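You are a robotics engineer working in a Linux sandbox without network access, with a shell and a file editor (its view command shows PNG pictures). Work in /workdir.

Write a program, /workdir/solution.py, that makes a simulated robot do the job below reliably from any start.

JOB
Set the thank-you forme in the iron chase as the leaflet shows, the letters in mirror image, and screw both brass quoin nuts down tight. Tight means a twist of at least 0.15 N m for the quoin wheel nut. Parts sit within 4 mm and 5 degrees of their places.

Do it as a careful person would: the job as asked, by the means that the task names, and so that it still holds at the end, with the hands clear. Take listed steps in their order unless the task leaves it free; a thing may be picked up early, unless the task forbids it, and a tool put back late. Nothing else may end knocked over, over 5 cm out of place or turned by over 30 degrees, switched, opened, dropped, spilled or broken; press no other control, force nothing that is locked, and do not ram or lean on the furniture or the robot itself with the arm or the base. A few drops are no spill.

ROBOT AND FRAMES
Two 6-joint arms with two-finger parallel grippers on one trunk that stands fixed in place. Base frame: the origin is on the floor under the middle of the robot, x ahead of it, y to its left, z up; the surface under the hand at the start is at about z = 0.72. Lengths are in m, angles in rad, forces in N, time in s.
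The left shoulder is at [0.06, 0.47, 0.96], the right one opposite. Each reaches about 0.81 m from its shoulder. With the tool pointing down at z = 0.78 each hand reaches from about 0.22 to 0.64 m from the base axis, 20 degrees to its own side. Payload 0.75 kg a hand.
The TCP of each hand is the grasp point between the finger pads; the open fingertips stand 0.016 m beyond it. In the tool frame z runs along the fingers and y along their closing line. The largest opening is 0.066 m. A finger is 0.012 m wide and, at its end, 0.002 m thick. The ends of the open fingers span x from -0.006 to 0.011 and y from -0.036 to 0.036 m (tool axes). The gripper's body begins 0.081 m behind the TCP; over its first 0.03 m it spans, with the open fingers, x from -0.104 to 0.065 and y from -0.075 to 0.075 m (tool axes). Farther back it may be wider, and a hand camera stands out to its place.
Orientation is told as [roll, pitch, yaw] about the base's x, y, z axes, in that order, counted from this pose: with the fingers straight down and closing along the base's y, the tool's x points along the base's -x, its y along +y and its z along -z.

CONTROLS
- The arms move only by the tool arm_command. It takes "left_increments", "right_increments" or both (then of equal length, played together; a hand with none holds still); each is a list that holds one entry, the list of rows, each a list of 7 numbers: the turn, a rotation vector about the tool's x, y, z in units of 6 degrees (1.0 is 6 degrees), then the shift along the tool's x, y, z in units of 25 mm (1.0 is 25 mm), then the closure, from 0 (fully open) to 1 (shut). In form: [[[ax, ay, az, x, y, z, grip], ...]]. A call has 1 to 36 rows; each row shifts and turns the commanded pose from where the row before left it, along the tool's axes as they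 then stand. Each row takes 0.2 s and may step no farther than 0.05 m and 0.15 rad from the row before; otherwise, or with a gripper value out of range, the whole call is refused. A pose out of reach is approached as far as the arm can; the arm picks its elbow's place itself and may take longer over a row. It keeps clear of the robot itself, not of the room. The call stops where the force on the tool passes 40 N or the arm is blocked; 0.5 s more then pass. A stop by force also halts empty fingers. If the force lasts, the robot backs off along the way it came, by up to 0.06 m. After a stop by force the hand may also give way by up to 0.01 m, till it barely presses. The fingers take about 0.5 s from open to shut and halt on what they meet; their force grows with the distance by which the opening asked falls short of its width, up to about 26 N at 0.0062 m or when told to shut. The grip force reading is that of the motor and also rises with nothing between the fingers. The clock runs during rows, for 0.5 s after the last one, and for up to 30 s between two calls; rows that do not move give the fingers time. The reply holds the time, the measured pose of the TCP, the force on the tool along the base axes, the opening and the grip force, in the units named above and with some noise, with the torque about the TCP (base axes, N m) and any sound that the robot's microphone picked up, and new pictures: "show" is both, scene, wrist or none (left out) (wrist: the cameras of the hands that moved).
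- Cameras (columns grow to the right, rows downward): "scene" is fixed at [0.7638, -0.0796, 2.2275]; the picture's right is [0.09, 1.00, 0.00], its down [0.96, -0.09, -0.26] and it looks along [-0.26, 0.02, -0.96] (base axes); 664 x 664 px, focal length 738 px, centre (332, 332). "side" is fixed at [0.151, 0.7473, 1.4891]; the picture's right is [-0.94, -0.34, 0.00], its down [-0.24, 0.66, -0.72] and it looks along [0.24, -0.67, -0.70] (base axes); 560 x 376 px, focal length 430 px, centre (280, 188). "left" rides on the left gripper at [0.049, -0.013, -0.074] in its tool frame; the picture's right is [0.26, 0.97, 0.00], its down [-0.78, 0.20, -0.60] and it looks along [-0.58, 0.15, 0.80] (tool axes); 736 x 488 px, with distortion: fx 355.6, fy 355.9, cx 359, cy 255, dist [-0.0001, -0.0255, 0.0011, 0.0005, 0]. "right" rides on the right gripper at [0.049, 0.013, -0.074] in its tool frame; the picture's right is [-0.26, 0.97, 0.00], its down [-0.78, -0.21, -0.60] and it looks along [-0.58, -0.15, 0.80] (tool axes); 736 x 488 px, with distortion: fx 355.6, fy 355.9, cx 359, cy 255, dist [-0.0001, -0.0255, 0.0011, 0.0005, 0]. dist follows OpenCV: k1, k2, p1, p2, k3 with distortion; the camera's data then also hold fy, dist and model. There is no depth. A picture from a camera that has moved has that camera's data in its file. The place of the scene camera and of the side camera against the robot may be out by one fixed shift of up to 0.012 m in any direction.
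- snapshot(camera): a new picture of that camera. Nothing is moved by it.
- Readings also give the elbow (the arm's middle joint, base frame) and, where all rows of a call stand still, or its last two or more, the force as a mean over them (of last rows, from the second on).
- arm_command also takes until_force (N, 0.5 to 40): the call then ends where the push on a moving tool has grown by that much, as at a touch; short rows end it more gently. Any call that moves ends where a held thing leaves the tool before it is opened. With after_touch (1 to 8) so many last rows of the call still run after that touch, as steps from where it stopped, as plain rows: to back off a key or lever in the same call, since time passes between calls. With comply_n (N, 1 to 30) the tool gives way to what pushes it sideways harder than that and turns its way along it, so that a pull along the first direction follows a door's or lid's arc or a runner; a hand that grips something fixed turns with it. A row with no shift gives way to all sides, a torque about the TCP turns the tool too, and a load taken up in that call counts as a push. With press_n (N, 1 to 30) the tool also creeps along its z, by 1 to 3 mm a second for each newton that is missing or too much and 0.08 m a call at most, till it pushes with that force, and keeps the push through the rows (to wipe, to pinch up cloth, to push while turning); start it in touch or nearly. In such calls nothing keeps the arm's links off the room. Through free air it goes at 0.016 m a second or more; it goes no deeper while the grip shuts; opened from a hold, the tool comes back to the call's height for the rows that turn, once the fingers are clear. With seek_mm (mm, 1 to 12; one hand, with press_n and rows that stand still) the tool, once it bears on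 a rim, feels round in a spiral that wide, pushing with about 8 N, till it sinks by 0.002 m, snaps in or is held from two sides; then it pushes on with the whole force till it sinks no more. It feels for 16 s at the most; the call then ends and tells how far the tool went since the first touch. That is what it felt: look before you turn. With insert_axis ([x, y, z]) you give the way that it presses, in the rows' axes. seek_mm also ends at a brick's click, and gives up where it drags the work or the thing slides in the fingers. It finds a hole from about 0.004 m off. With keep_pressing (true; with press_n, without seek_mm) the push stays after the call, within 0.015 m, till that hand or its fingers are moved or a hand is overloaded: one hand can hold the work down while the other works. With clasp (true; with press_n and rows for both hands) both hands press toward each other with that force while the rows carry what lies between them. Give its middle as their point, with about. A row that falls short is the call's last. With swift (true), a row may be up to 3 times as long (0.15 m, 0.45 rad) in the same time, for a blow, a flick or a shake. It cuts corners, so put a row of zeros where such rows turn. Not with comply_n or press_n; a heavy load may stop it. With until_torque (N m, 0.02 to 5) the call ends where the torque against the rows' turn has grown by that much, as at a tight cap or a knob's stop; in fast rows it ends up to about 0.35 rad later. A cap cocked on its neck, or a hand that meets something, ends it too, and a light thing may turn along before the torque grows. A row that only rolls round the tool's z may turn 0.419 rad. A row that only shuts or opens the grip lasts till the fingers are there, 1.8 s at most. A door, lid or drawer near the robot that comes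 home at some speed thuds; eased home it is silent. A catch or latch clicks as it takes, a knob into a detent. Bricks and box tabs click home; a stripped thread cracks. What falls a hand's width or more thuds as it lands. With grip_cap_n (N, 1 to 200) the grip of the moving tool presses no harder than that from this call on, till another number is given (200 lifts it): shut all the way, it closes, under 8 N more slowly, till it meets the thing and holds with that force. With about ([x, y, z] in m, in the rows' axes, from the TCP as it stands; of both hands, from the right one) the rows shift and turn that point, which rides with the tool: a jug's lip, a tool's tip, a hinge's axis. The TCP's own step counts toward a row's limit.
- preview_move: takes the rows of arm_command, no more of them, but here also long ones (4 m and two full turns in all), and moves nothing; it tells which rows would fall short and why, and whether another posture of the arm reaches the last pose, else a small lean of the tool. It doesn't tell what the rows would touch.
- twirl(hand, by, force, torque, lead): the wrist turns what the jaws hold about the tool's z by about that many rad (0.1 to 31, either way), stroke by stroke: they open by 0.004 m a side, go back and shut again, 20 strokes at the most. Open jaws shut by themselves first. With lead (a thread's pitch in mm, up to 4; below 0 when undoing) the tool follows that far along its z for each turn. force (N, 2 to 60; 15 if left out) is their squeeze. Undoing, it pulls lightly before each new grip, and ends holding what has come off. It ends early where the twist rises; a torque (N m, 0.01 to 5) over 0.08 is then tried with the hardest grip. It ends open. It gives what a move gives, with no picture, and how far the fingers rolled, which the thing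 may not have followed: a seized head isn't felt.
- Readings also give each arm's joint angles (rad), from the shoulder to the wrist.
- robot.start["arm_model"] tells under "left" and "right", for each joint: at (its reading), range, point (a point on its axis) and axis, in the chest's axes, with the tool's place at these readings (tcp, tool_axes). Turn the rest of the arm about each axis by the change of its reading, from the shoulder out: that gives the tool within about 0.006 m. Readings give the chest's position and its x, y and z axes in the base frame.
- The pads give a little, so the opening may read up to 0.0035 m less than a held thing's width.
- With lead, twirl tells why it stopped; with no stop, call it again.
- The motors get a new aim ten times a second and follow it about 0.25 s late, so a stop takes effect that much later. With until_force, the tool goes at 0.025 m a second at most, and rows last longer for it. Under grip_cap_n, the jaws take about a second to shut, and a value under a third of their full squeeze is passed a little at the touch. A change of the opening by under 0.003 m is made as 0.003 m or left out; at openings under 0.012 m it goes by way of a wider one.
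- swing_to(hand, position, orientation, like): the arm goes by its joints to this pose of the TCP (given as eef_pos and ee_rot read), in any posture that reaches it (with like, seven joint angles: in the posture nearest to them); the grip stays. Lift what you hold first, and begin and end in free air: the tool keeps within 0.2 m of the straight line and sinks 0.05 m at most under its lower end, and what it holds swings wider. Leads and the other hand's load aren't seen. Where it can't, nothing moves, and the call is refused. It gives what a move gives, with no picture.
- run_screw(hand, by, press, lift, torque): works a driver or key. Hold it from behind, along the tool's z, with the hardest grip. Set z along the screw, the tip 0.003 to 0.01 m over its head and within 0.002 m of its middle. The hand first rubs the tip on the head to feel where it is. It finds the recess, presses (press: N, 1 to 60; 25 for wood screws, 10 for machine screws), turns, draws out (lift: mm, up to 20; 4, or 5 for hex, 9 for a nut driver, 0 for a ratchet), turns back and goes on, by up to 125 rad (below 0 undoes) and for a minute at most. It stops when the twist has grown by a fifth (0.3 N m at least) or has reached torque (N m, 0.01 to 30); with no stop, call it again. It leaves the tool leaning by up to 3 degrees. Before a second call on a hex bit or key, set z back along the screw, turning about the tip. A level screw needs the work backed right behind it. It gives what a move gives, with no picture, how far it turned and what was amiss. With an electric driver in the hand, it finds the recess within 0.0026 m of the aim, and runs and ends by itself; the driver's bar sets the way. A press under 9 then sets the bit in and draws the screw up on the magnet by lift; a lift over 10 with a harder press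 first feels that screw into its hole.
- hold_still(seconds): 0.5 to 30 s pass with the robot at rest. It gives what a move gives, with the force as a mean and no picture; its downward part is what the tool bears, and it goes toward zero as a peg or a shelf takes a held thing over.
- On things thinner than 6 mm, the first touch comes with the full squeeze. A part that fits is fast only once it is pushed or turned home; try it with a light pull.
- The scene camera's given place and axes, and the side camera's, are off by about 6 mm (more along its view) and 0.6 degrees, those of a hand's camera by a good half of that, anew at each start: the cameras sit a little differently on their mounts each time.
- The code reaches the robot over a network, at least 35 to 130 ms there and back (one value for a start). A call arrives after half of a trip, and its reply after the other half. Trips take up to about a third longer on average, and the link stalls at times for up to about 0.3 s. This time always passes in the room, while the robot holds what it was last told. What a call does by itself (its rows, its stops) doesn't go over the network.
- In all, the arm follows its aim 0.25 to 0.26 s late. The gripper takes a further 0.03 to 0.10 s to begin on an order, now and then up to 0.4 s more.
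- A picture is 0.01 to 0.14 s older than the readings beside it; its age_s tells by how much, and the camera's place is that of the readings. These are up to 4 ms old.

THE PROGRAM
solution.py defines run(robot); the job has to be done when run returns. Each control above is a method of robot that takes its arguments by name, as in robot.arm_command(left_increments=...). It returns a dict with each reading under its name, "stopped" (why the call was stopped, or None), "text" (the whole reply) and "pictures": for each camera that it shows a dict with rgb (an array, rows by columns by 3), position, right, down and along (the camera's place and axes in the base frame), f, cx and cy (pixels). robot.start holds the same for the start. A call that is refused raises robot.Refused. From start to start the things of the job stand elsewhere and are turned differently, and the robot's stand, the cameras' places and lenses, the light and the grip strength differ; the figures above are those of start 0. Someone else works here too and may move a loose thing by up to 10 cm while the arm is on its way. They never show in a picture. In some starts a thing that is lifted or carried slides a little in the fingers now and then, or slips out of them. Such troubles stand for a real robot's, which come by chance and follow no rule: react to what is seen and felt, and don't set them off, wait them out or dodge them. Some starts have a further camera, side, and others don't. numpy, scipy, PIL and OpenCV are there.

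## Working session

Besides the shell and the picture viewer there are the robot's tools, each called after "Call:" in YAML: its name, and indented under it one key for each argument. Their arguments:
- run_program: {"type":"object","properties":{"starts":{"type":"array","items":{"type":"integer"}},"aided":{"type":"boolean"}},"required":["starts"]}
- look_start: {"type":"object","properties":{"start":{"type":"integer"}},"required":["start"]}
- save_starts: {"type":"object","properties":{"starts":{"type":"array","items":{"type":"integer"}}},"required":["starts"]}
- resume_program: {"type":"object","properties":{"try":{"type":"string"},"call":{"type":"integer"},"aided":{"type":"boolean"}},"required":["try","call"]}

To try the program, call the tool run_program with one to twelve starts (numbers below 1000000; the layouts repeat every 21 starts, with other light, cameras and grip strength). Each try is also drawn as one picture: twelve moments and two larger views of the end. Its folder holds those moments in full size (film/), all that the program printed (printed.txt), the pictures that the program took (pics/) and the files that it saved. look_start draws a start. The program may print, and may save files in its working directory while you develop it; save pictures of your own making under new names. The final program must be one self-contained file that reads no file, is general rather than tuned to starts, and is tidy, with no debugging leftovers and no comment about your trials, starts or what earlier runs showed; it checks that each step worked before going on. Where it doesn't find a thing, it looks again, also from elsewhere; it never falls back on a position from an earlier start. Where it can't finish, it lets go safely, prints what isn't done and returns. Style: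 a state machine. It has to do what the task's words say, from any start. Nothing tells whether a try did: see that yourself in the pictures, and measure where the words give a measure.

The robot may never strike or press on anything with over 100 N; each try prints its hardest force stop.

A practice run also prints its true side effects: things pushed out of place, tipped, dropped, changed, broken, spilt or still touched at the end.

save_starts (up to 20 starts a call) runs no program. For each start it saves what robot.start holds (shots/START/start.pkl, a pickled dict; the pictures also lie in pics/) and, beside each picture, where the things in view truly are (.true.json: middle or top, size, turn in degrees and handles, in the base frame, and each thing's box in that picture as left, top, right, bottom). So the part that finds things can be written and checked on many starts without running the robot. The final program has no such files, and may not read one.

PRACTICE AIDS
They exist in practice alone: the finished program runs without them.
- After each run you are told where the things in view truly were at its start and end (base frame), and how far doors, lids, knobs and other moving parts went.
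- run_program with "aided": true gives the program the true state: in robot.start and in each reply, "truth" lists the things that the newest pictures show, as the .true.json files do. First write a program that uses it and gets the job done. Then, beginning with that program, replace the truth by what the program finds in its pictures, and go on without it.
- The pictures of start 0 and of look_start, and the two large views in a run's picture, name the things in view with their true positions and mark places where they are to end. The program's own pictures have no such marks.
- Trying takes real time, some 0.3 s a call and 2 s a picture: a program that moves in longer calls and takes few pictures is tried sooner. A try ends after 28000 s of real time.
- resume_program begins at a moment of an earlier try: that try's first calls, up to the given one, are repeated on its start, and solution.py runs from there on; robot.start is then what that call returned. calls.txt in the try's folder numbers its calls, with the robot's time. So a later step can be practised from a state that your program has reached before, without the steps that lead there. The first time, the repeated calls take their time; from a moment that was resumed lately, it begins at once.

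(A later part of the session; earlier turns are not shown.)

```bash
cd /workdir; cat src/00_head.py src/10_geometry.py src/20_kinematics.py src/40_arm.py
```

```text
"""Sets the thank-you forme in the chase and screws both quoin nuts down.

Lengths are in mm, angles in rad, poses are 4 x 4 matrices in the base frame.
A part's frame lies in the middle of its underside, with x along its length.
The chase's frame lies in the middle of its bed, x away from the robot.
"""
import itertools
from contextlib import suppress
from dataclasses import dataclass, replace

import cv2
import numpy as np
from scipy import ndimage
from scipy.optimize import least_squares
from scipy.spatial.transform import Rotation
# ---------------------------------------------------------------- geometry

def turn(axis, angle):
    """Rotation about axis 0, 1 or 2; the angle may be an array."""
    angle = np.asarray(angle, float)
    out = np.tile(np.eye(4), angle.shape + (1, 1))
    i, j = (axis + 1) % 3, (axis + 2) % 3
    out[..., i, i] = out[..., j, j] = np.cos(angle)
    out[..., j, i] = np.sin(angle)
    out[..., i, j] = -np.sin(angle)
    return out


def shift(x, y, z):
    """Translation; the lengths may be arrays."""
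    offset = np.stack(np.broadcast_arrays(x, y, z), -1)
    out = np.tile(np.eye(4), offset.shape[:-1] + (1, 1))
    out[..., :3, 3] = offset
    return out


def level(x, y, z, yaw):
    return shift(x, y, z) @ turn(2, yaw)


def frame(rotation, position):
    out = np.eye(4)
    out[:3, :3], out[:3, 3] = rotation, position
    return out


def twist(vector):
    """Pose from a translation and a rotation vector."""
    return frame(Rotation.from_rotvec(vector[3:]).as_matrix(), vector[:3])


def untwist(pose):
    return np.r_[pose[:3, 3], Rotation.from_matrix(pose[:3, :3]).as_rotvec()]


def inverse(pose):
    return np.linalg.inv(pose)


def moved(pose, points):
    return points @ np.swapaxes(pose[..., :3, :3], -1, -2) + pose[..., None, :3, 3]


def origin(pose):
    return pose[..., :3, 3]


def heading(pose):
    return np.arctan2(-pose[..., 0, 1], pose[..., 1, 1])


def wrap(angle, period=2 * np.pi):
    return (angle + period / 2) % period - period / 2


def length(vectors):
    return np.sqrt(np.einsum("...i,...i", vectors, vectors))


def grid(*axes):
    """All combinations of the axes' values, one array for each axis."""
    return [a.ravel() for a in np.meshgrid(*axes, indexing="ij")]


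def span(reach, step):
    """Values from -reach to reach that include zero."""
    return np.arange(-round(reach / step), round(reach / step) + 1) * float(step)


@dataclass
class Box:
    """A box that stands on the origin of its pose."""
    pose: np.ndarray
    size: tuple

    def local(self, points):
        return moved(inverse(self.pose), points) - [0, 0, self.size[2] / 2]

    def distance(self, points):
        beyond = np.abs(self.local(points)) - np.array(self.size) / 2
        most = np.maximum(np.maximum(beyond[..., 0], beyond[..., 1]), beyond[..., 2])
        return length(np.maximum(beyond, 0)) + np.minimum(most, 0)

    def crossed(self, eye, points):
        """Where the lines from each eye to the points enter the box: 0 at the eye, 1 at the point."""
        start = self.local(eye[..., None, :])
        way = self.local(points) - start + 1e-9
        half = np.sign(way) * self.size / 2
        enter, leave = ((-half - start) / way).max(-1), ((half - start) / way).min(-1)
        return np.where((enter < leave) & (leave > 0), enter, np.inf)

    def surface(self, step):
        """Points on the box's edges."""
        ticks = [np.linspace(-s / 2, s / 2, int(s / step) + 2) for s in self.size]
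        points = np.stack(grid(*ticks), -1)
        on_faces = np.isclose(np.abs(points), np.array(self.size) / 2).sum(1)
        return moved(self.pose, points[on_faces >= 2] + [0, 0, self.size[2] / 2])
# -------------------------------------------------------------- kinematics

SHOULDERS = {"left": np.array([60.0, 470.0, 960.0]), "right": np.array([60.0, -470.0, 960.0])}
UPPER_ARM = (59.55, 300.0)
FOREARM = 300.0
HAND = 199.7
JOINT_LOW = np.array([-3.054, -1.815, 0.38, -3.054, 0.2, -3.054])
JOINT_HIGH = np.array([3.054, 1.2217, 3.106, 3.054, 2.199, 3.054])
DOWN = turn(1, np.pi)
FULL_OPENING = 66.0
TIP = np.array([3.2, 0.0, 16.25])


def forward(side, joints):
    """Pose of the tool for the joint angles."""
    q = np.moveaxis(np.asarray(joints), -1, 0)
    return (shift(*SHOULDERS[side]) @ turn(2, q[0]) @ turn(1, q[1]) @ shift(UPPER_ARM[0], 0, UPPER_ARM[1])
            @ turn(1, q[2] - np.pi / 2) @ shift(FOREARM, 0, 0) @ turn(0, q[3]) @ turn(1, q[4])
            @ turn(0, q[5]) @ shift(HAND, 0, 0) @ turn(1, np.pi / 2))


def wrist_of(side, pose):
    return origin(pose) - HAND * pose[..., :3, 2] - SHOULDERS[side]


def backward(side, pose):
    """Joint angles for a tool pose, elbow up; out of reach, the elbow comes out straight."""
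    wrist = wrist_of(side, pose)
    upper, crook, far = np.hypot(*UPPER_ARM), np.arctan2(*UPPER_ARM), length(wrist)
    waist = np.arctan2(wrist[..., 1], wrist[..., 0])
    shoulder = (np.arccos(wrist[..., 2] / far) - crook
                - np.arccos(np.clip((upper ** 2 + far ** 2 - FOREARM ** 2) / (2 * upper * far), -1, 1)))
    elbow = np.pi + crook - np.arccos(np.clip((upper ** 2 + FOREARM ** 2 - far ** 2) / (2 * upper * FOREARM), -1, 1))
    rest = turn(1, np.pi / 2 - shoulder - elbow) @ turn(2, -waist) @ pose @ turn(1, -np.pi / 2)
    return np.stack([waist, shoulder, elbow, np.arctan2(rest[..., 1, 0], -rest[..., 2, 0]),
                     np.arccos(np.clip(rest[..., 0, 0], -1, 1)), np.arctan2(rest[..., 0, 1], rest[..., 0, 2])], -1)


def slack_of(joints):
    """How far the joints stay from their limits."""
    return np.minimum(joints - JOINT_LOW, JOINT_HIGH - joints).min(-1)


def hand_pose(x, y, z, yaw, lean=0.0, roll=0.0):
    """Tool pose with the fingertips at a point, pointing down but for a lean towards yaw and a roll about it."""
    return level(x, y, z, yaw) @ turn(1, -np.asarray(lean)) @ turn(0, roll) @ DOWN @ shift(*-TIP)


def tip_of(pose):
    return origin(pose @ shift(*TIP))


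def raised(pose, height):
    return shift(0, 0, height) @ pose


def sweep(side, start, end, steps, bulge=0.0):
    """Poses from start to end with the wrist on an arc about the shoulder and the hand turning about the vertical."""
    keys = []
    for pose in (start, end):
        wrist = wrist_of(side, pose)
        waist = np.arctan2(wrist[1], wrist[0])
        roll, pitch, yaw = Rotation.from_matrix((pose @ DOWN)[:3, :3]).as_euler("xyz")
        keys.append(np.array([waist, length(wrist[:2]), tip_of(pose)[2], wrap(yaw - waist), pitch, roll]))
    waist, radius, height, yaw, pitch, roll = (keys[0] + np.outer(steps, keys[1] - keys[0])).T
    x, y, _ = SHOULDERS[side]
    radius += bulge * np.sin(np.pi * steps)
    poses = (level(x + radius * np.cos(waist), y + radius * np.sin(waist), 0, waist + yaw)
             @ turn(1, pitch) @ turn(0, roll) @ DOWN @ shift(0, 0, HAND))
    return raised(poses, height - tip_of(poses)[:, 2])


def straight(start, end, steps):
    """Poses from start to end with the tool on a straight line."""
    change = untwist(inverse(start) @ end)
    return np.array([start @ twist(change * step) for step in steps])
# -------------------------------------------------------------------- arms

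CAMERA_MOUNTS = {"left": twist([49.22, -12.87, -73.51, -0.5439, -0.4184, 1.2644]),
                 "right": twist([49.21, 12.86, -74.18, -0.4482, -0.5825, 1.7592])}
# By how much each joint trails its aim: a fixed part, and a part for each unit of weight on it.
JOINT_SAG = np.array([[0.0, -5.4, 0.0, 0.0, 0.0, 0.0], [0.0, 6.3, 8.0, 26.0, 26.0, 0.0]]) / 1000
JOINT_FRICTION = np.array([[2.2, 1.1, 2.0, 2.5, 3.5, 2.8], [0.0, 5.7, 6.0, 0.0, 0.0, 0.0]]) / 1000
ROW_TURN, ROW_SHIFT, ROWS_PER_CALL = np.radians(6), 25.0, 36
JOINT_MARGIN = 0.035
STRETCHED = 1.1
HOVER = 40.0


def finger_section(back):
    """A finger's cross section this far behind its end: x from and to, y from and to beyond half the opening."""
    return -1.7 - 0.36 * back, 8.1 + 0.2 * back, 0.0, 2.3 + 0.43 * back


def both_fingers(points, opening):
    points = np.asarray(points) + [0, opening / 2, 0]
    return [points, points * [1, -1, 1]]


def finger_outline(opening):
    """The edges of both fingers that a hand's camera sees against the table."""
    lines = [((6.6, 0, 16.25), (-0.2, 0, 16.25), (0, -1, 1), 5), ((-2.7, 0.28, 13.44), (-22.9, 5.85, -42.8), (0, -1, 0), 14),
             ((8.5, 3.18, 14.07), (16.1, 19.44, -23.6), (0, 1, 1), 12)]
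    points = np.concatenate([np.linspace(start, end, count) for start, end, _, count in lines])
    along = np.concatenate([np.tile(np.subtract(end, start), (count, 1)) for start, end, _, count in lines])
    outward = np.concatenate([np.tile(way, (count, 1)) for _, _, way, count in lines])
    return Outline(np.concatenate(both_fingers(points, opening)), np.concatenate(both_fingers(along, 0)) / 10,
                   np.concatenate(both_fingers(outward, 0)), np.tile(BRIGHT, (2 * len(points), 1)),
                   np.zeros(2 * len(points), bool))


def finger_hulls(opening):
    taper = [(8.1, 0, 16.3), (-1.7, 0, 16.3), (8.1, 2.3, 16.3), (-1.7, 2.3, 16.3), (-30.4, 7.9, -64), (-30.4, 30, -64),
             (24.3, 7.9, -64), (21.1, 30, -48)]
    knuckle = [(24 * np.cos(a), y, 24 * np.sin(a) - 62) for a in np.linspace(0, 2, 8) for y in (6, 27)]
    return both_fingers(taper, opening) + both_fingers(knuckle, opening)


def finger_points(opening, backs=(0, 2, 4, 6.5, 9, 12, 15, 18, 22, 27, 35, 45)):
    """Points on both fingers, in the tool's frame."""
    points = []
    for back in backs:
        x0, x1, y0, y1 = finger_section(back)
        points += [(x, y, TIP[2] - back) for x in np.linspace(x0, x1, 4) for y in (y0, y1)]
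        points += [(x, y1 / 2, TIP[2] - back) for x in (x0, x1)]
    return np.concatenate(both_fingers(points, opening))


BODY_POINTS = np.concatenate([Box(shift(0, 0, -111), (76, 150, 30)).surface(30),
                              Box(shift(-66, 0, -121), (84, 56, 40)).surface(30),
                              Box(shift(49, 0, -100), (44, 70, 32)).surface(35),
                              Box(shift(0, 0, -60), (60, 120, 22)).surface(30),
                              Box(shift(0, 0, -220), (90, 90, 100)).surface(50)])


def hand_points(opening):
    return np.concatenate([finger_points(opening, (0, 15, 35, 48)), BODY_POINTS])


def eased(start, end, speed):
    """Steps from 0 to 1 for a move between two poses at about speed mm a row, slow at both ends."""
    change = untwist(inverse(start) @ end)
    count = int(max(length(change[:3]) / speed, length(change[3:]) / 0.11)) + 2
    steps = np.arange(1, count + 1) / count
    return steps - 0.5 * np.sin(2 * np.pi * steps) / (2 * np.pi)


def weight_on(joints):
    """How hard the arm's own weight bears on each joint."""
    def height(q):
        elbow = (UPPER_ARM[1] * np.cos(q[..., 1]) - UPPER_ARM[0] * np.sin(q[..., 1])) / FOREARM
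        return 2 * elbow + np.cos(q[..., 1] + q[..., 2]) + 0.3 * forward("left", q)[..., 2, 2]

    return (height(joints[..., None, :] + 1e-4 * np.eye(6)) - height(joints)[..., None]) / 1e-4


class Setback(Exception):
    """A step did not work out."""


class Arm:
    """One arm. Its poses are true ones: the readings, corrected by what its camera has shown.

    The errors hold in every posture; the drift is what is left of them just where the arm is.
    """

    def __init__(self, robot, side):
        self.robot, self.side = robot, side
        self.errors, self.drift = np.zeros(8), np.eye(4)
        self.mount = CAMERA_MOUNTS[side]
        self.trim = np.zeros((2, 6))
        self.read(robot.start)
        self.aim, self.asked_opening = self.reading, self.opening
        self.blank, self.table_colour = None, np.full(3, np.log(130))
        self.load, self.in_hand = None, None
        self.parked = False

    def read(self, reply):
        self.reply = reply
        rotation = Rotation.from_euler("xyz", reply[self.side + "_ee_rot"]).as_matrix() @ DOWN[:3, :3]
        self.reading = frame(rotation, np.array(reply[self.side + "_eef_pos"]) * 1000)
        self.joints = backward(self.side, self.reading)
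        self.opening = reply[self.side + "_grip_width"] * 1000
        self.torque = -np.dot(reply[self.side + "_ft_torque"], self.reading[:3, 2])

    @property
    def pose(self):
        return self.drift @ forward(self.side, self.joints + self.errors[:6])

    def extent(self):
        """Points on the hand and on its load, in the tool's frame."""
        points = hand_points(max(self.opening, self.asked_opening))
        return np.concatenate([points, Box(self.in_hand, self.load.kind.size).surface(12)]) if self.load else points

    def joints_for(self, poses):
        return backward(self.side, inverse(self.drift) @ poses) - self.errors[:6]

    def camera(self, joints, errors):
        """The camera's pose for errors in the six joints and in its own tilt about the fingertips."""
        tilt = shift(*TIP) @ turn(0, errors[..., 6]) @ turn(1, errors[..., 7]) @ shift(*-TIP)
        return forward(self.side, joints + errors[..., :6]) @ tilt @ self.mount

    def slack(self, poses):
        return slack_of(self.joints_for(poses))

    def strain(self, poses, margin=JOINT_MARGIN):
        """What it costs to work in these poses: more where the arm is stretched and unsteady, endless out of reach."""
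        joints = self.joints_for(poses)
        able = slack_of(joints) > margin
        able[able] = self.slack(raised(poses[able], HOVER)) > margin
        return np.where(able, 12 * np.maximum(0, 0.9 - joints[..., 2]) ** 2, np.inf)

    def lead(self, joints, ways):
        """How far the aims must lie beyond these joint angles, for joints that go up (1), down (-1) or stay (0)."""
        weight = weight_on(joints)
        return (JOINT_SAG[0] + JOINT_SAG[1] * weight + ways * (JOINT_FRICTION[0] + JOINT_FRICTION[1] * np.abs(weight))
                + self.trim.mean(0) + ways * (self.trim[1] - self.trim[0]) / 2)

    def anchor(self):
        """Makes the pose that the rows count from a known one."""
        aim = forward(self.side, self.joints + self.lead(self.joints, 0))
        with suppress(self.robot.Refused):
            self.read(self.robot.swing_to(hand=self.side, position=(origin(aim) / 1000).tolist(),
                                          orientation=Rotation.from_matrix((aim @ DOWN)[:3, :3]).as_euler("xyz").tolist(),
                                          like=list(self.reply[self.side + "_joint angles"])))
            self.aim = aim

    def send(self, aims, **options):
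        """Plays joint aims, one row each, with more rows wherever a step would be too long."""
        rows, last = [], backward(self.side, self.aim)
        for aim in np.clip(aims, JOINT_LOW + 0.002, JOINT_HIGH - 0.002):
            way = forward(self.side, np.linspace(last, aim, 5))
            steps = 4 * np.array([untwist(step) for step in inverse(way[:-1]) @ way[1:]])
            count = int(max(length(steps[:, :3]).max() / 45, length(steps[:, 3:]).max() / 0.14,
                            abs(aim[2] - last[2]) / 0.06 * (aim[2] < STRETCHED))) + 1
            for pose in forward(self.side, np.linspace(last, aim, count + 1)[1:]):
                step = untwist(inverse(self.aim) @ pose)
                rows.append([*(step[3:] / ROW_TURN).tolist(), *(step[:3] / ROW_SHIFT).tolist(),
                             float(np.clip(1 - self.asked_opening / FULL_OPENING, 0, 1))])
                self.aim = pose
            last = aim
        for first in range(0, len(rows), ROWS_PER_CALL):
            self.read(self.robot.arm_command(**{self.side + "_increments": [rows[first:first + ROWS_PER_CALL]]}, **options))
            if self.reply["stopped"]:
                self.aim = self.reading
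                raise Setback(self.reply["stopped"])

    def stay(self, rows=1, **options):
        self.send(np.tile(backward(self.side, self.aim), (rows, 1)), **options)

    def follow(self, poses, free=True, rest=0, **options):
        """Runs along the poses, each joint's aim leading by its friction. Moves through free air trim that lead."""
        path = np.vstack([self.joints, self.joints_for(poses)])
        pace = np.diff(path, axis=0) * min(len(poses), 8)
        ways = np.sign(pace) * (np.abs(pace) > 0.0012)
        aims = np.vstack([path[0] + self.lead(path[0], ways[0]), path[1:] + self.lead(path[1:], ways)])
        self.send(np.vstack([aims] + [aims[-1]] * rest), **options)
        if free:
            left = np.clip(path[-1] - self.joints, -0.006, 0.006)
            self.trim = np.clip(self.trim + 0.3 * left * [ways[-1] < 0, ways[-1] > 0], -0.012, 0.012)

    def glide(self, end, speed=10, **options):
        self.follow(straight(self.pose, end, eased(self.pose, end, speed)), **options)

    def miss(self, target):
        """How far the fingertips are from a pose, with its turn counted at 100 mm."""
        return max(length(tip_of(self.pose) - tip_of(target)), 100 * length(untwist(inverse(self.pose) @ target)[3:]))

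    def settle(self, target, within, tries=3):
        for _ in range(tries):
            if self.miss(target) > within:
                self.follow(target[None])

    def height_over(self, target):
        return tip_of(self.pose)[2] - tip_of(target)[2]

    def descend(self, target, within=3.0):
        """Goes down to a pose, with a second push if need be, and says whether it got there."""
        self.glide(target, 4, free=False)
        if self.height_over(target) > 2:
            self.follow(raised(target, -1.5)[None], free=False)
        return self.height_over(target) < within

    def peck(self, target, rise, tries=4):
        """Comes down to a pose, rising and aiming anew for as long as something is in the way."""
        aim = target
        for attempt in range(tries):
            if attempt:
                self.glide(raised(aim, rise), 5)
                self.settle(raised(aim, rise), 1.5, 2)
            self.glide(aim, 4, free=False)
            miss = tip_of(self.pose) - tip_of(target)
            if miss[2] < 3.5:
                return True
            aim = shift(*-0.5 * miss[:2], 0) @ aim
        return False

    def held_down(self):
        """Whether what the fingers hold stays where it is under a light pull."""
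        start = self.pose
        self.glide(raised(start, 7), free=False)
        held = self.height_over(start) < 3.5
        if held:
            self.glide(start, free=False)
        return held

    def wring(self, poses, piece, torque):
        """Turns along the poses, a piece at a time, and counts the pieces that end against so much twist."""
        firm = 0
        for first in range(1, len(poses), piece):
            self.follow(poses[first:first + piece], free=False)
            firm += self.torque > torque
            if firm == 3 or length(tip_of(self.pose) - tip_of(poses[first:first + piece][-1])) > 4:
                break
        return firm

    def grip(self, opening):
        self.asked_opening = opening
        self.stay(3)

    def picture(self):
        self.stay(show="wrist")
        return self.reply["pictures"][self.side]

    def view_of(self, picture):
        view = View(picture, self.drift @ self.camera(self.joints, self.errors))
        view.arm, view.joints = self, self.joints
        for hull in finger_hulls(self.opening):
            view.hide(moved(self.pose, hull), 4)
        return view

    def look(self):
        return self.view_of(self.picture())

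    def find_mount(self, picture):
        """Finds the camera's place on the hand from a picture of the open fingers."""
        nominal = CAMERA_MOUNTS[self.side]
        outline = finger_outline(self.opening).placed(inverse(nominal))
        found = fit_pose([View(picture, np.eye(4))], lambda eye: outline, np.eye(4),
                         [3, 3, 3, 0.003, 0.003, 0.003], (40, 30, 20, 12, 8, 5, 3, 3))
        if found.share > 0.75:
            self.mount = nominal @ inverse(found.pose)
        self.blank = self.view_of(picture)
        self.blank.pose = self.mount
        return found.share > 0.75
```

```bash
cd /workdir; cat src/80_plans.py src/75_forme.py src/85_survey.py
```

```text
# ---------------------------------------------------------------- planning

RELEASE = 3.5
APPROACH = 12.0
LOW_FINGERS = (0, 3, 6, 9, 13, 17, 22)
GAPS = np.array([3, 5, 7, 9, 12, 16, 21, 27, 36, 48, 62, 80.0])
PUSH_ROOM = 16.5
STAGING_COST = 5.0
BETWEEN_ARMS = (280, 0)
SKEWS = sorted(itertools.product(span(0.3, 0.1), span(0.6, 0.3)), key=lambda skew: 2 * abs(skew[0]) + abs(skew[1]))
AWKWARD = 25.0
TOOL_DOWN_REACH = 595.0
NUT_START = 1.0
NUT_OPENING = 35.0


@dataclass
class Grips:
    """Poses of the hand in a part's frame, with the width between the fingers and a cost for each."""
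    poses: np.ndarray
    widths: np.ndarray
    costs: np.ndarray

    def __getitem__(self, keep):
        return Grips(self.poses[keep], self.widths[keep], self.costs[keep])

    def clearance(self, parts, extra, boxes):
        """How far the hand, so much wider open, stays from the boxes with each grip on a part at its pose."""
        hands, least = parts @ self.poses, np.zeros(len(self.poses))
        for width in np.unique(self.widths):
            these = self.widths == width
            least[these] = clearance(moved(hands[these], finger_points(width + extra, LOW_FINGERS)), boxes, 6)
        return np.minimum(least, clearance(moved(hands, BODY_POINTS), boxes + [TABLE_TOP], 14) - 8)


def grips_for(kind):
    long, wide, _ = kind.size
    if kind is NUT:
        offsets, heights, yaws = [0], [1.5], np.arange(12) * np.pi / 6
    elif kind is QUOIN:
        offsets, heights, yaws = [0, -24, 24], [6.5], [0, np.pi]
    elif kind.name in BLOCKS:
        offsets, heights, yaws = [0], [8, 12], np.arange(4) * np.pi / 2
    else:
        offsets, heights, yaws = np.array([-1, -0.8, -0.4, 0, 0.4, 0.8, 1]) * (long / 2 - 8), [5, 7], [0, np.pi]
    offset, height, yaw, lean = grid(offsets, heights, yaws, np.arange(-7, 8) * 0.11)
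    ahead = 4 * np.tan(lean)
    lowest = np.maximum(height, (heights[0] if kind is QUOIN else 1.5) + 5 * np.abs(np.sin(lean)))
    poses = hand_pose(offset + ahead * np.cos(yaw), ahead * np.sin(yaw), lowest, yaw, lean)
    costs = ((25 if kind is NUT else 10) * lean ** 2 + (0.3 + 8 * lean ** 2) * (lean < 0) + 4 * (np.abs(lean) > 0.7)
             + (offset / (6 if kind is QUOIN else 38)) ** 2 + 0.3 * (height - heights[0]))
    return Grips(poses, np.where((np.abs(np.sin(yaw)) > 0.9) & (kind is not NUT), long, wide), costs)


def twins(thing):
    """The poses in which the thing looks as it does."""
    return [thing.pose, thing.pose @ turn(2, np.pi)] if thing.kind.period == np.pi else [thing.pose]


def corners_of(kind, poses, step=500):
    return moved(poses, Box(np.eye(4), kind.size).surface(step))


def stud_in_the_way(slot, poses):
    """Whether a part at these poses in the chase's frame would meet a stud while it is pushed into the slot."""
    low, high = corners_of(slot.kind, poses).min(-2)[..., :2], corners_of(slot.kind, slot.pose).max(0)[:2]
    return np.any([((low < np.add(stud, 5)) & (high > np.subtract(stud, 5))).all(-1) for stud in STUDS], 0)


def gaps_to(chase, thing, goal):
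    """How far the thing's corners, at most, are short of their places along the chase's two axes."""
    pose = min(twins(thing), key=lambda twin: abs(wrap(heading(twin) - heading(goal))))
    return ((corners_of(thing.kind, goal) - corners_of(thing.kind, pose)) @ chase[:3, :2]).max(0)


def lies_before(room, slot, thing):
    """Whether a thing lies on the bed so that pushes alone bring it into the slot."""
    goal = room.chase @ slot.pose
    return (slot.kind not in (QUOIN, NUT) and room.on_bed(thing) and gaps_to(room.chase, thing, goal).min() > -2
            and abs(wrap(heading(thing.pose) - heading(goal), thing.kind.period)) < 0.2
            and not stud_in_the_way(slot, inverse(room.chase) @ thing.pose))


def set_downs(room, slot, thing):
    """Where a part may be let go on its way into a slot, with a cost for each pose.

    Type and furniture go down a little way off, to leave room for the fingers, and are pushed home afterwards.
    """
    goal = room.chase @ slot.pose
    if slot.kind is QUOIN:
        return raised(goal, np.array([8.5, 9.8, 11.0])), np.array([0, 1.5, 4.0])
    if slot.kind is NUT:
        return goal @ shift(0, 0, 5) @ turn(2, np.arange(18) * np.pi / 9), np.zeros(18)
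    x, y, yaw = grid(GAPS, GAPS, span(0.06 if slot.kind.size[0] > 100 else 0, 0.03))
    square = shift(-x, -y, 0) @ slot.pose
    poses = square @ turn(2, yaw)
    points = corners_of(slot.kind, poses, 4)
    spare = clearance(moved(room.chase, points), room.obstacles(thing), 5)
    usable = ((points.min(1)[:, :2] + np.array(INSIDE) / 2 > PUSH_ROOM - 100 * np.abs(yaw)[:, None]).all(1)
              & ~stud_in_the_way(slot, square) & (spare > 1.8))
    costs = 0.08 * (x + y) + 0.0007 * (x ** 2 + y ** 2) + 10 * np.abs(yaw) + 0.6 * np.maximum(0, 3.5 - spare) ** 2
    return (room.chase @ poses)[usable], costs[usable]


def placing_costs(room, arms, slot, thing, grips, margin=JOINT_MARGIN):
    """The set-downs, and what it costs each arm (first axis) to reach each (second) with each grip (third)."""
    poses, costs = set_downs(room, slot, thing)
    turns = turn(2, -np.linspace(0, NUT_START, 6 if slot.kind is NUT else 1))
    strains = np.max([[arm.strain((poses @ turned)[:, None] @ grips.poses, margin) for arm in arms] for turned in turns], 0)
    if slot.kind is QUOIN:
        strains[:, :, np.abs(tip_of(grips.poses)[:, 0]) > 15] = np.inf
    total, others = np.full(strains.shape, np.inf), room.obstacles(thing)
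    for index in np.argsort(costs):
        worth = (costs[index] + strains[:, index] < total.min(1)).any(0)
        if worth.any():
            spare = grips[worth].clearance(poses[index], RELEASE, others)
            cost = np.where(spare > 0.2, costs[index] + 0.4 * np.maximum(0, 2.5 - spare) ** 2, np.inf)
            total[:, index, worth] = cost + strains[:, index, worth]
    return poses, total


def staging_spots(room, thing, period):
    """Free poses on the table between the arms, turned by up to period, with a cost for each."""
    x, y, yaw = grid(np.arange(215, 440, 16), span(280, 20), np.arange(0, max(period, 0.1) - 0.01, np.pi / 8))
    poses = level(x, y, TABLE, yaw)
    spare = clearance(corners_of(thing.kind, poses, 12), room.hazards(thing) + room.taken, 35)
    return poses[spare > 12], ((35 - spare) / 15)[spare > 12] ** 2


@dataclass
class Transfer:
    """One arm's pick of a thing at a pose, and where it is taken: to a set-down, or to a staging spot for another pick.

    A thing that lies awkwardly is taken with the hand askew, and the shutting fingers tip and turn it by the skew.
    """
    arm: Arm
    pose: np.ndarray
    skew: np.ndarray
    grip: np.ndarray
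    width: float
    opening: float
    awkwardness: float
    target: np.ndarray
    staged: bool


def skews_of(grips, rock, swivel):
    """For each grip, the part's move when the hand is rocked sideways and swivelled about the vertical."""
    feet = level(*tip_of(grips.poses).T[:2], 0, heading(grips.poses))
    return feet @ level(0, 0, grips.widths * abs(rock) / 4, swivel) @ turn(0, rock) @ inverse(feet)


def under_stand(hands):
    return clearance(moved(hands, hand_points(FULL_OPENING)), [UNDER_STAND], 10) < 6


def hovering(hands):
    """Where hands wait before they go in: straight above, or back along the fingers if those reach under the stand."""
    backs = np.where(under_stand(hands)[:, None], -1.5 * hands[:, :3, 2], [0, 0, 1])
    return shift(*(HOVER * backs).T) @ hands


def crowding(room, arm, thing, grips, pose, extra):
    """What the things round about add to the cost of each grip, with the fingers so much wider open."""
    hands = pose @ grips.poses
    spare = grips.clearance(pose, extra, room.obstacles(thing) + [room.bed()] * (not room.on_bed(thing)))
    hovers = hovering(hands)
    able = (spare > 0.5) & ~under_stand(hovers) & (arm.slack(hovers) > JOINT_MARGIN)
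    return np.where(able, 0.1 * (6 - spare) ** 2 + 3 * under_stand(hands) + room.distrust(hands), np.inf)


def plan_transfer(room, arms, slot, thing):
    """The cheapest transfer, or None if no hand can take the thing as it lies."""
    kind, grips = thing.kind, grips_for(thing.kind)
    poses, placing = placing_costs(room, arms, slot, thing, grips)
    spots, spot_costs = staging_spots(room, thing, kind.period)
    onward = 60 + length(origin(spots)[:, :2] - BETWEEN_ARMS) / 20
    at_spots = [arm.strain(spots[:, None] @ grips.poses) for arm in arms]
    for strains, costs in zip(at_spots, placing.min(1, initial=np.inf) + grips.costs):
        onward = np.minimum(onward, (strains + costs).min(1))
    staging = [strains + (spot_costs + onward + STAGING_COST)[:, None] for strains in at_spots]
    skewed = [(rock, swivel) for rock, swivel in SKEWS if abs(rock) < kind.size[2] / 110 and abs(swivel) < 55 / kind.size[0]]
    best = np.inf, None
    for (rock, swivel), pose, (index, arm) in itertools.product(skewed, twins(thing), enumerate(arms)):
        skews, room_to_turn = skews_of(grips, rock, swivel), APPROACH + 28 * abs(swivel)
        ways = [(spots, staging[index], True), (poses, placing[index], False)][:1 if rock or swivel else 2]
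        picking = grips.costs + arm.strain(pose @ skews @ grips.poses) + 20 * abs(rock) + 10 * abs(swivel)
        picking[(grips.widths > kind.size[1]) & (swivel != 0)] = np.inf
        if min((costs + picking).min(initial=np.inf) for _, costs, _ in ways) >= best[0]:
            continue
        picking += crowding(room, arm, thing, grips, pose @ skews, room_to_turn)
        if swivel:
            swung = clearance(corners_of(kind, pose @ skews, 10), room.obstacles(thing), 1)
            picking += np.where(swung > -10, 1 - swung, np.inf)
        for targets, costs, staged in ways:
            costs = costs + picking
            order = np.argsort(costs, axis=None)[:600 if staged else 1]
            target, grip = np.unravel_index(order[costs.flat[order] < best[0]], costs.shape)
            if staged and len(grip):
                roomy = grips[grip].clearance(targets[target], APPROACH, room.hazards(thing)) > 2
                target, grip = target[roomy], grip[roomy]
            if len(grip):
                target, grip, width = target[0], grip[0], grips.widths[grip[0]]
                best = costs[target, grip], Transfer(arm, pose, skews[grip], grips.poses[grip], width, width + room_to_turn,
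                                                     picking[grip], targets[target], staged)
    return best[1]


def plan_delivery(room, slot, plan, lay_aside):
    """The plan, fitted to the grip that the hand really has. Where that won't do, the load goes to a staging spot."""
    arm, thing = plan.arm, plan.arm.load
    grip = inverse(arm.in_hand)
    if not (plan.staged or lay_aside):
        held = Grips(grip[None], np.array([plan.width]), np.zeros(1))
        poses, costs = placing_costs(room, [arm], slot, thing, held, JOINT_MARGIN / 3)
        if costs.min(initial=np.inf) < np.inf:
            return replace(plan, target=poses[costs.argmin()])
    spots, costs = staging_spots(room, thing, 2 * np.pi)
    if plan.staged:
        costs += length(origin(spots - plan.target)) + 50 * np.abs(wrap(heading(spots) - heading(plan.target)))
    costs += length(origin(spots)[:, :2] - BETWEEN_ARMS) / 50 + arm.strain(spots @ grip, JOINT_MARGIN / 3)
    costs[clearance(moved(spots @ grip, BODY_POINTS), room.hazards(thing), 10) < 8] = np.inf
    if costs.min(initial=np.inf) == np.inf:
        raise Setback("no room to lay it down")
    return replace(plan, target=spots[costs.argmin()], staged=True)


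@dataclass
class Push:
    arm: Arm
    opening: float
    start: np.ndarray
    end: np.ndarray
    outcome: np.ndarray


def plan_push(room, arms, thing, goal, direction, beyond=0.0, off_middle=0.0):
    """A stroke of the fingertips that drives a thing in a direction, towards its goal and so far beyond."""
    way = level(*origin(goal), direction)
    corners, home = (corners_of(thing.kind, inverse(way) @ pose, 50) for pose in (thing.pose, goal))
    face, middle, top = corners[:, 0].min(), corners[:, 1].mean() + off_middle, min(thing.kind.size[2], 20)
    breadth, best = np.ptp(home[:, 1]) - 2 * abs(off_middle), (np.inf, None)
    for opening in [0] + [opening for opening in (16, 56) if opening < breadth - 22]:
        spin, lean, roll, low, run_up, aside = grid(np.arange(0, 4, 2 if opening else 1) * np.pi / 2, span(0.72, 0.12),
                                                    span(0.6, 0.1), [4, 7.5], [5, 2.5], span(20 * (opening > 30), 20))
        hands = turn(0, roll) @ turn(1, -lean) @ turn(2, spin) @ DOWN @ shift(*-TIP)
        points = moved(hands, finger_points(opening, np.arange(0, 26, 1.5)))
        rise = low - points[..., 2].min(1)
        ahead = np.where(points[..., 2] + rise[:, None] < top, points[..., 0], -99)
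        front = ahead.max(1)
        touching = ahead > front[:, None] - 0.6
        sides = [end_of(np.where(touching, points[..., 1], np.nan), axis=1) for end_of in (np.nanmin, np.nanmax)]
        spread = np.minimum(sides[1] - sides[0], breadth)
        overhang = front - points[:, ahead.shape[1] // 2 * np.array([[0], [1]]) + np.arange(10), 0].max((1, 2))
        stop = np.minimum(home[:, 0].min(), face + 14 + 2 * spread)
        start, arrive = (way @ shift(x - front, middle + aside - (sides[0] + sides[1]) / 2, rise) @ hands
                         for x in (face - run_up, stop))
        end = way @ shift(beyond * (stop == home[:, 0].min()), 0, 0) @ inverse(way) @ arrive
        costs = (5 * (lean ** 2 + roll ** 2) + 6 * (overhang / (top - low)) ** 2 - np.sqrt(spread) / 2 + 0.2 * low
                 - 0.5 * run_up + 0.05 * np.abs(aside) + 0.02 * (home[:, 0].min() - stop) + room.distrust(start))
        costs[spread < opening] = np.inf
        fingers, others = finger_points(opening, LOW_FINGERS), room.hazards(thing)
        for arm in arms:
            strained = costs + (arm.strain(start) + arm.strain(end)) / 2
            usable = strained < best[0]
            if not usable.any():
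                continue
            first, last = start[usable], arrive[usable]
            spare = np.minimum.reduce([clearance(moved(first, fingers), others, 5)] + [
                clearance(moved(hand, fingers), others, 3) + 2.5 for hand in ((first + last) / 2, last)] + [
                clearance(moved(hand, BODY_POINTS), others + [TABLE_TOP], 14) - 8 for hand in (first, last)])
            total = np.where(spare > 0.8, strained[usable] + 0.25 * np.maximum(0, 3.5 - spare) ** 2, np.inf)
            total += 1.5 * arm.parked + 0.1 * wrap(heading(first) - heading(arm.pose)) ** 2
            if total.min() < best[0]:
                pick = total.argmin()
                outcome = shift(*way[:3, 0] * (stop[usable][pick] - corners[:, 0].min())) @ thing.pose
                best = total[pick], Push(arm, opening, first[pick], end[usable][pick], outcome)
    return best[1]


def plan_shove(room, arms, thing):
    """A push over the table, along or across a thing that no hand can take well, to where one can.

    A bar whose far side is out of reach in the middle is first swung in by its nearer end.
    """
    kind, grips, options = thing.kind, grips_for(thing.kind), []
    boxes = room.obstacles(thing) + [room.bed()] * (not room.on_bed(thing))
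    for direction, distance in itertools.product(heading(thing.pose) + np.arange(4) * np.pi / 2, range(15, 150, 15)):
        path = shift(*np.outer([np.cos(direction), np.sin(direction), 0], np.linspace(0, distance, 12))) @ thing.pose
        spare = clearance(corners_of(kind, path, 10), boxes, 4)
        if spare.min() > spare[0] - 0.5:
            cost = min((grips.costs + arm.strain(pose @ grips.poses) + crowding(room, arm, thing, grips, pose, APPROACH)).min()
                       for pose in twins(Thing(kind, path[-1])) for arm in arms)
            options += [(cost + distance / 30, path[-1], direction, 0)] * bool(cost < AWKWARD)
    shoulder = min(moved(inverse(thing.pose), np.array(list(SHOULDERS.values()))), key=length)
    if kind.size[0] > 100 and length(shoulder[:2]) > TOOL_DOWN_REACH:
        end, side = np.sign(shoulder[:2])
        options += [(2 * AWKWARD + offset, thing.pose @ shift(0, 35 * side, 0), heading(thing.pose) + side * np.pi / 2,
                     -end * side * offset) for offset in np.linspace(0, kind.size[0] / 2 - 10, 4)]
    pushes = (plan_push(room, arms, thing, goal, direction, off_middle=offset)
              for _, goal, direction, offset in sorted(options, key=lambda option: option[0]))
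    return next(filter(None, pushes), None)


def plan_stroke(room, arms, nut, seat):
    """An arm and its poses along a long clockwise turn about a nut's stud, leaning as little as need be."""
    yaws, options = -np.arange(0, 4 * np.pi, 0.13), []
    fingers, others = finger_points(NUT_OPENING, LOW_FINGERS), room.obstacles(nut)
    for arm, lean in itertools.product(arms, np.arange(0, 0.75, 0.05)):
        hands = seat @ turn(2, yaws) @ hand_pose(4 * np.tan(lean), 0, 2.5 + 5 * np.sin(lean), 0, lean)
        strains = arm.strain(hands)
        usable = ((strains < 1.2) & (clearance(moved(hands, fingers), others, 3) > 1.5)
                  & (clearance(moved(hands, BODY_POINTS), others + [TABLE_TOP], 10) > 8))
        usable[1:] &= np.abs(np.diff(arm.joints_for(hands), axis=0)).max(1) < 0.3
        runs, count = ndimage.label(usable)
        if count:
            run = np.flatnonzero(runs == np.bincount(runs)[1:].argmax() + 1)
            run = run[max(0, len(run) // 2 - 15):][:30]
            options.append((15 / len(run) + 4 * lean + strains[run].mean() / 2, arm, hands[run]))
    if not options:
        raise Setback("no way to turn the nut")
    return min(options, key=lambda option: option[0])[1:]
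# --------------------------------------------------------------- the forme

@dataclass(eq=False)
class Slot:
    """A part's place in the chase's frame, with the forme pushed into the far left corner, and the gap it may keep."""
    kind: Kind
    pose: np.ndarray
    play: float = 1.5
    setbacks: int = 0
    jammed: bool = False
    offered: bool = False
    turns: int = 0
    firm_readings: int = 0


def forme():
    """The slots in the leaflet's order."""
    far, left = np.array(INSIDE) / 2
    side_x, x = far - NARROW.size[0] / 2, far
    slots = [Slot(NARROW, shift(side_x, left - NARROW.size[1] / 2, 0))]
    rows = [[WIDE], [BLOCKS[name] for name in "KNAHT"], [REGLET], [BLOCKS[name] for name in ("heart", *"UOY", "heart")],
            [WIDE]]
    for row in rows:
        y = left - NARROW.size[1]
        for kind in row:
            upright = kind.name in BLOCKS
            deep, wide = kind.size[:2] if upright else kind.size[1::-1]
            slots.append(Slot(kind, level(x - deep / 2, y - wide / 2, 0, 0 if upright else np.pi / 2)))
            y -= wide
        x -= deep
    slots.append(Slot(NARROW, shift(side_x, y - NARROW.size[1] / 2, 0)))
    for slot in (slots[0], slots[-2], slots[-1]):
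        slot.play = 0.7
    slots += [Slot(QUOIN, level(*stud, 0, yaw)) for stud, yaw in zip(STUDS, (np.pi / 2, 0))]
    return slots + [Slot(NUT, shift(*stud, WALL)) for stud in STUDS]
# ---------------------------------------------------------- searching the table

class Coverage:
    """The spots on the table that the arms can reach, and which of them a search has yet to see."""
    DISTANCES = (290, 215, 250)
    FACINGS = (0.0, 1.2, -1.2)
    SLIVER = 11
    NEAR = 140

    def __init__(self, near, left_out):
        x, y = grid(np.r_[150, np.arange(205, 800, 30)], span(690, 30))
        spots = np.c_[x, y, np.full_like(y, TABLE + 14)]
        reach = np.min([length((spots - shoulder)[:, :2]) for shoulder in SHOULDERS.values()], 0)
        self.spots = spots[(reach < 730) & (clearance(spots[:, None], left_out) > 30)
                           & ((x > STAND_FRONT) | (length(spots - near) < self.NEAR))]
        self.neighbours = length(self.spots[:, None] - self.spots) < 125
        self.unseen = np.ones(len(self.spots), bool)
        self.near, self.round = near, 0

    def next_spots(self, side):
        """A patch of unseen spots: a large one, near the place of interest and on this arm's side of the table."""
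        gains, far = self.gains(), length(self.spots - self.near)
        costs = (far / 120 - np.sqrt(gains) / 2 + 10 * (gains < self.SLIVER) * (far > self.NEAR)
                 + 3 * (self.spots[:, 1] * SHOULDERS[side][1] < 0))
        first = np.where(self.unseen, costs, np.inf).argmin()
        best = np.where(self.neighbours[first], gains - length(self.spots - self.spots[first]) / 30, -np.inf).argmax()
        patch = self.spots[self.neighbours[best] & self.unseen]
        self.unseen &= length(self.spots - self.spots[first]) > 35
        return patch

    def tick_off(self, spotter):
        around = [spotter.clear(self.spots + offset) for offset in np.c_[circle(44, 4), np.zeros(4)]]
        self.unseen &= ~np.all(around, 0)

    def gains(self):
        """How many unseen spots lie round each spot."""
        return (self.neighbours & self.unseen).sum(1)

    def roughly_done(self):
        return not (self.gains()[self.unseen] >= self.SLIVER).any()

    def goes_on(self, rounds):
        """Whether there is more to see in so many rounds over the table."""
        if not self.unseen.any() and self.round + 1 < rounds:
            self.unseen[:] = True
            self.round += 1
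        return self.unseen.any() and self.round < rounds
```

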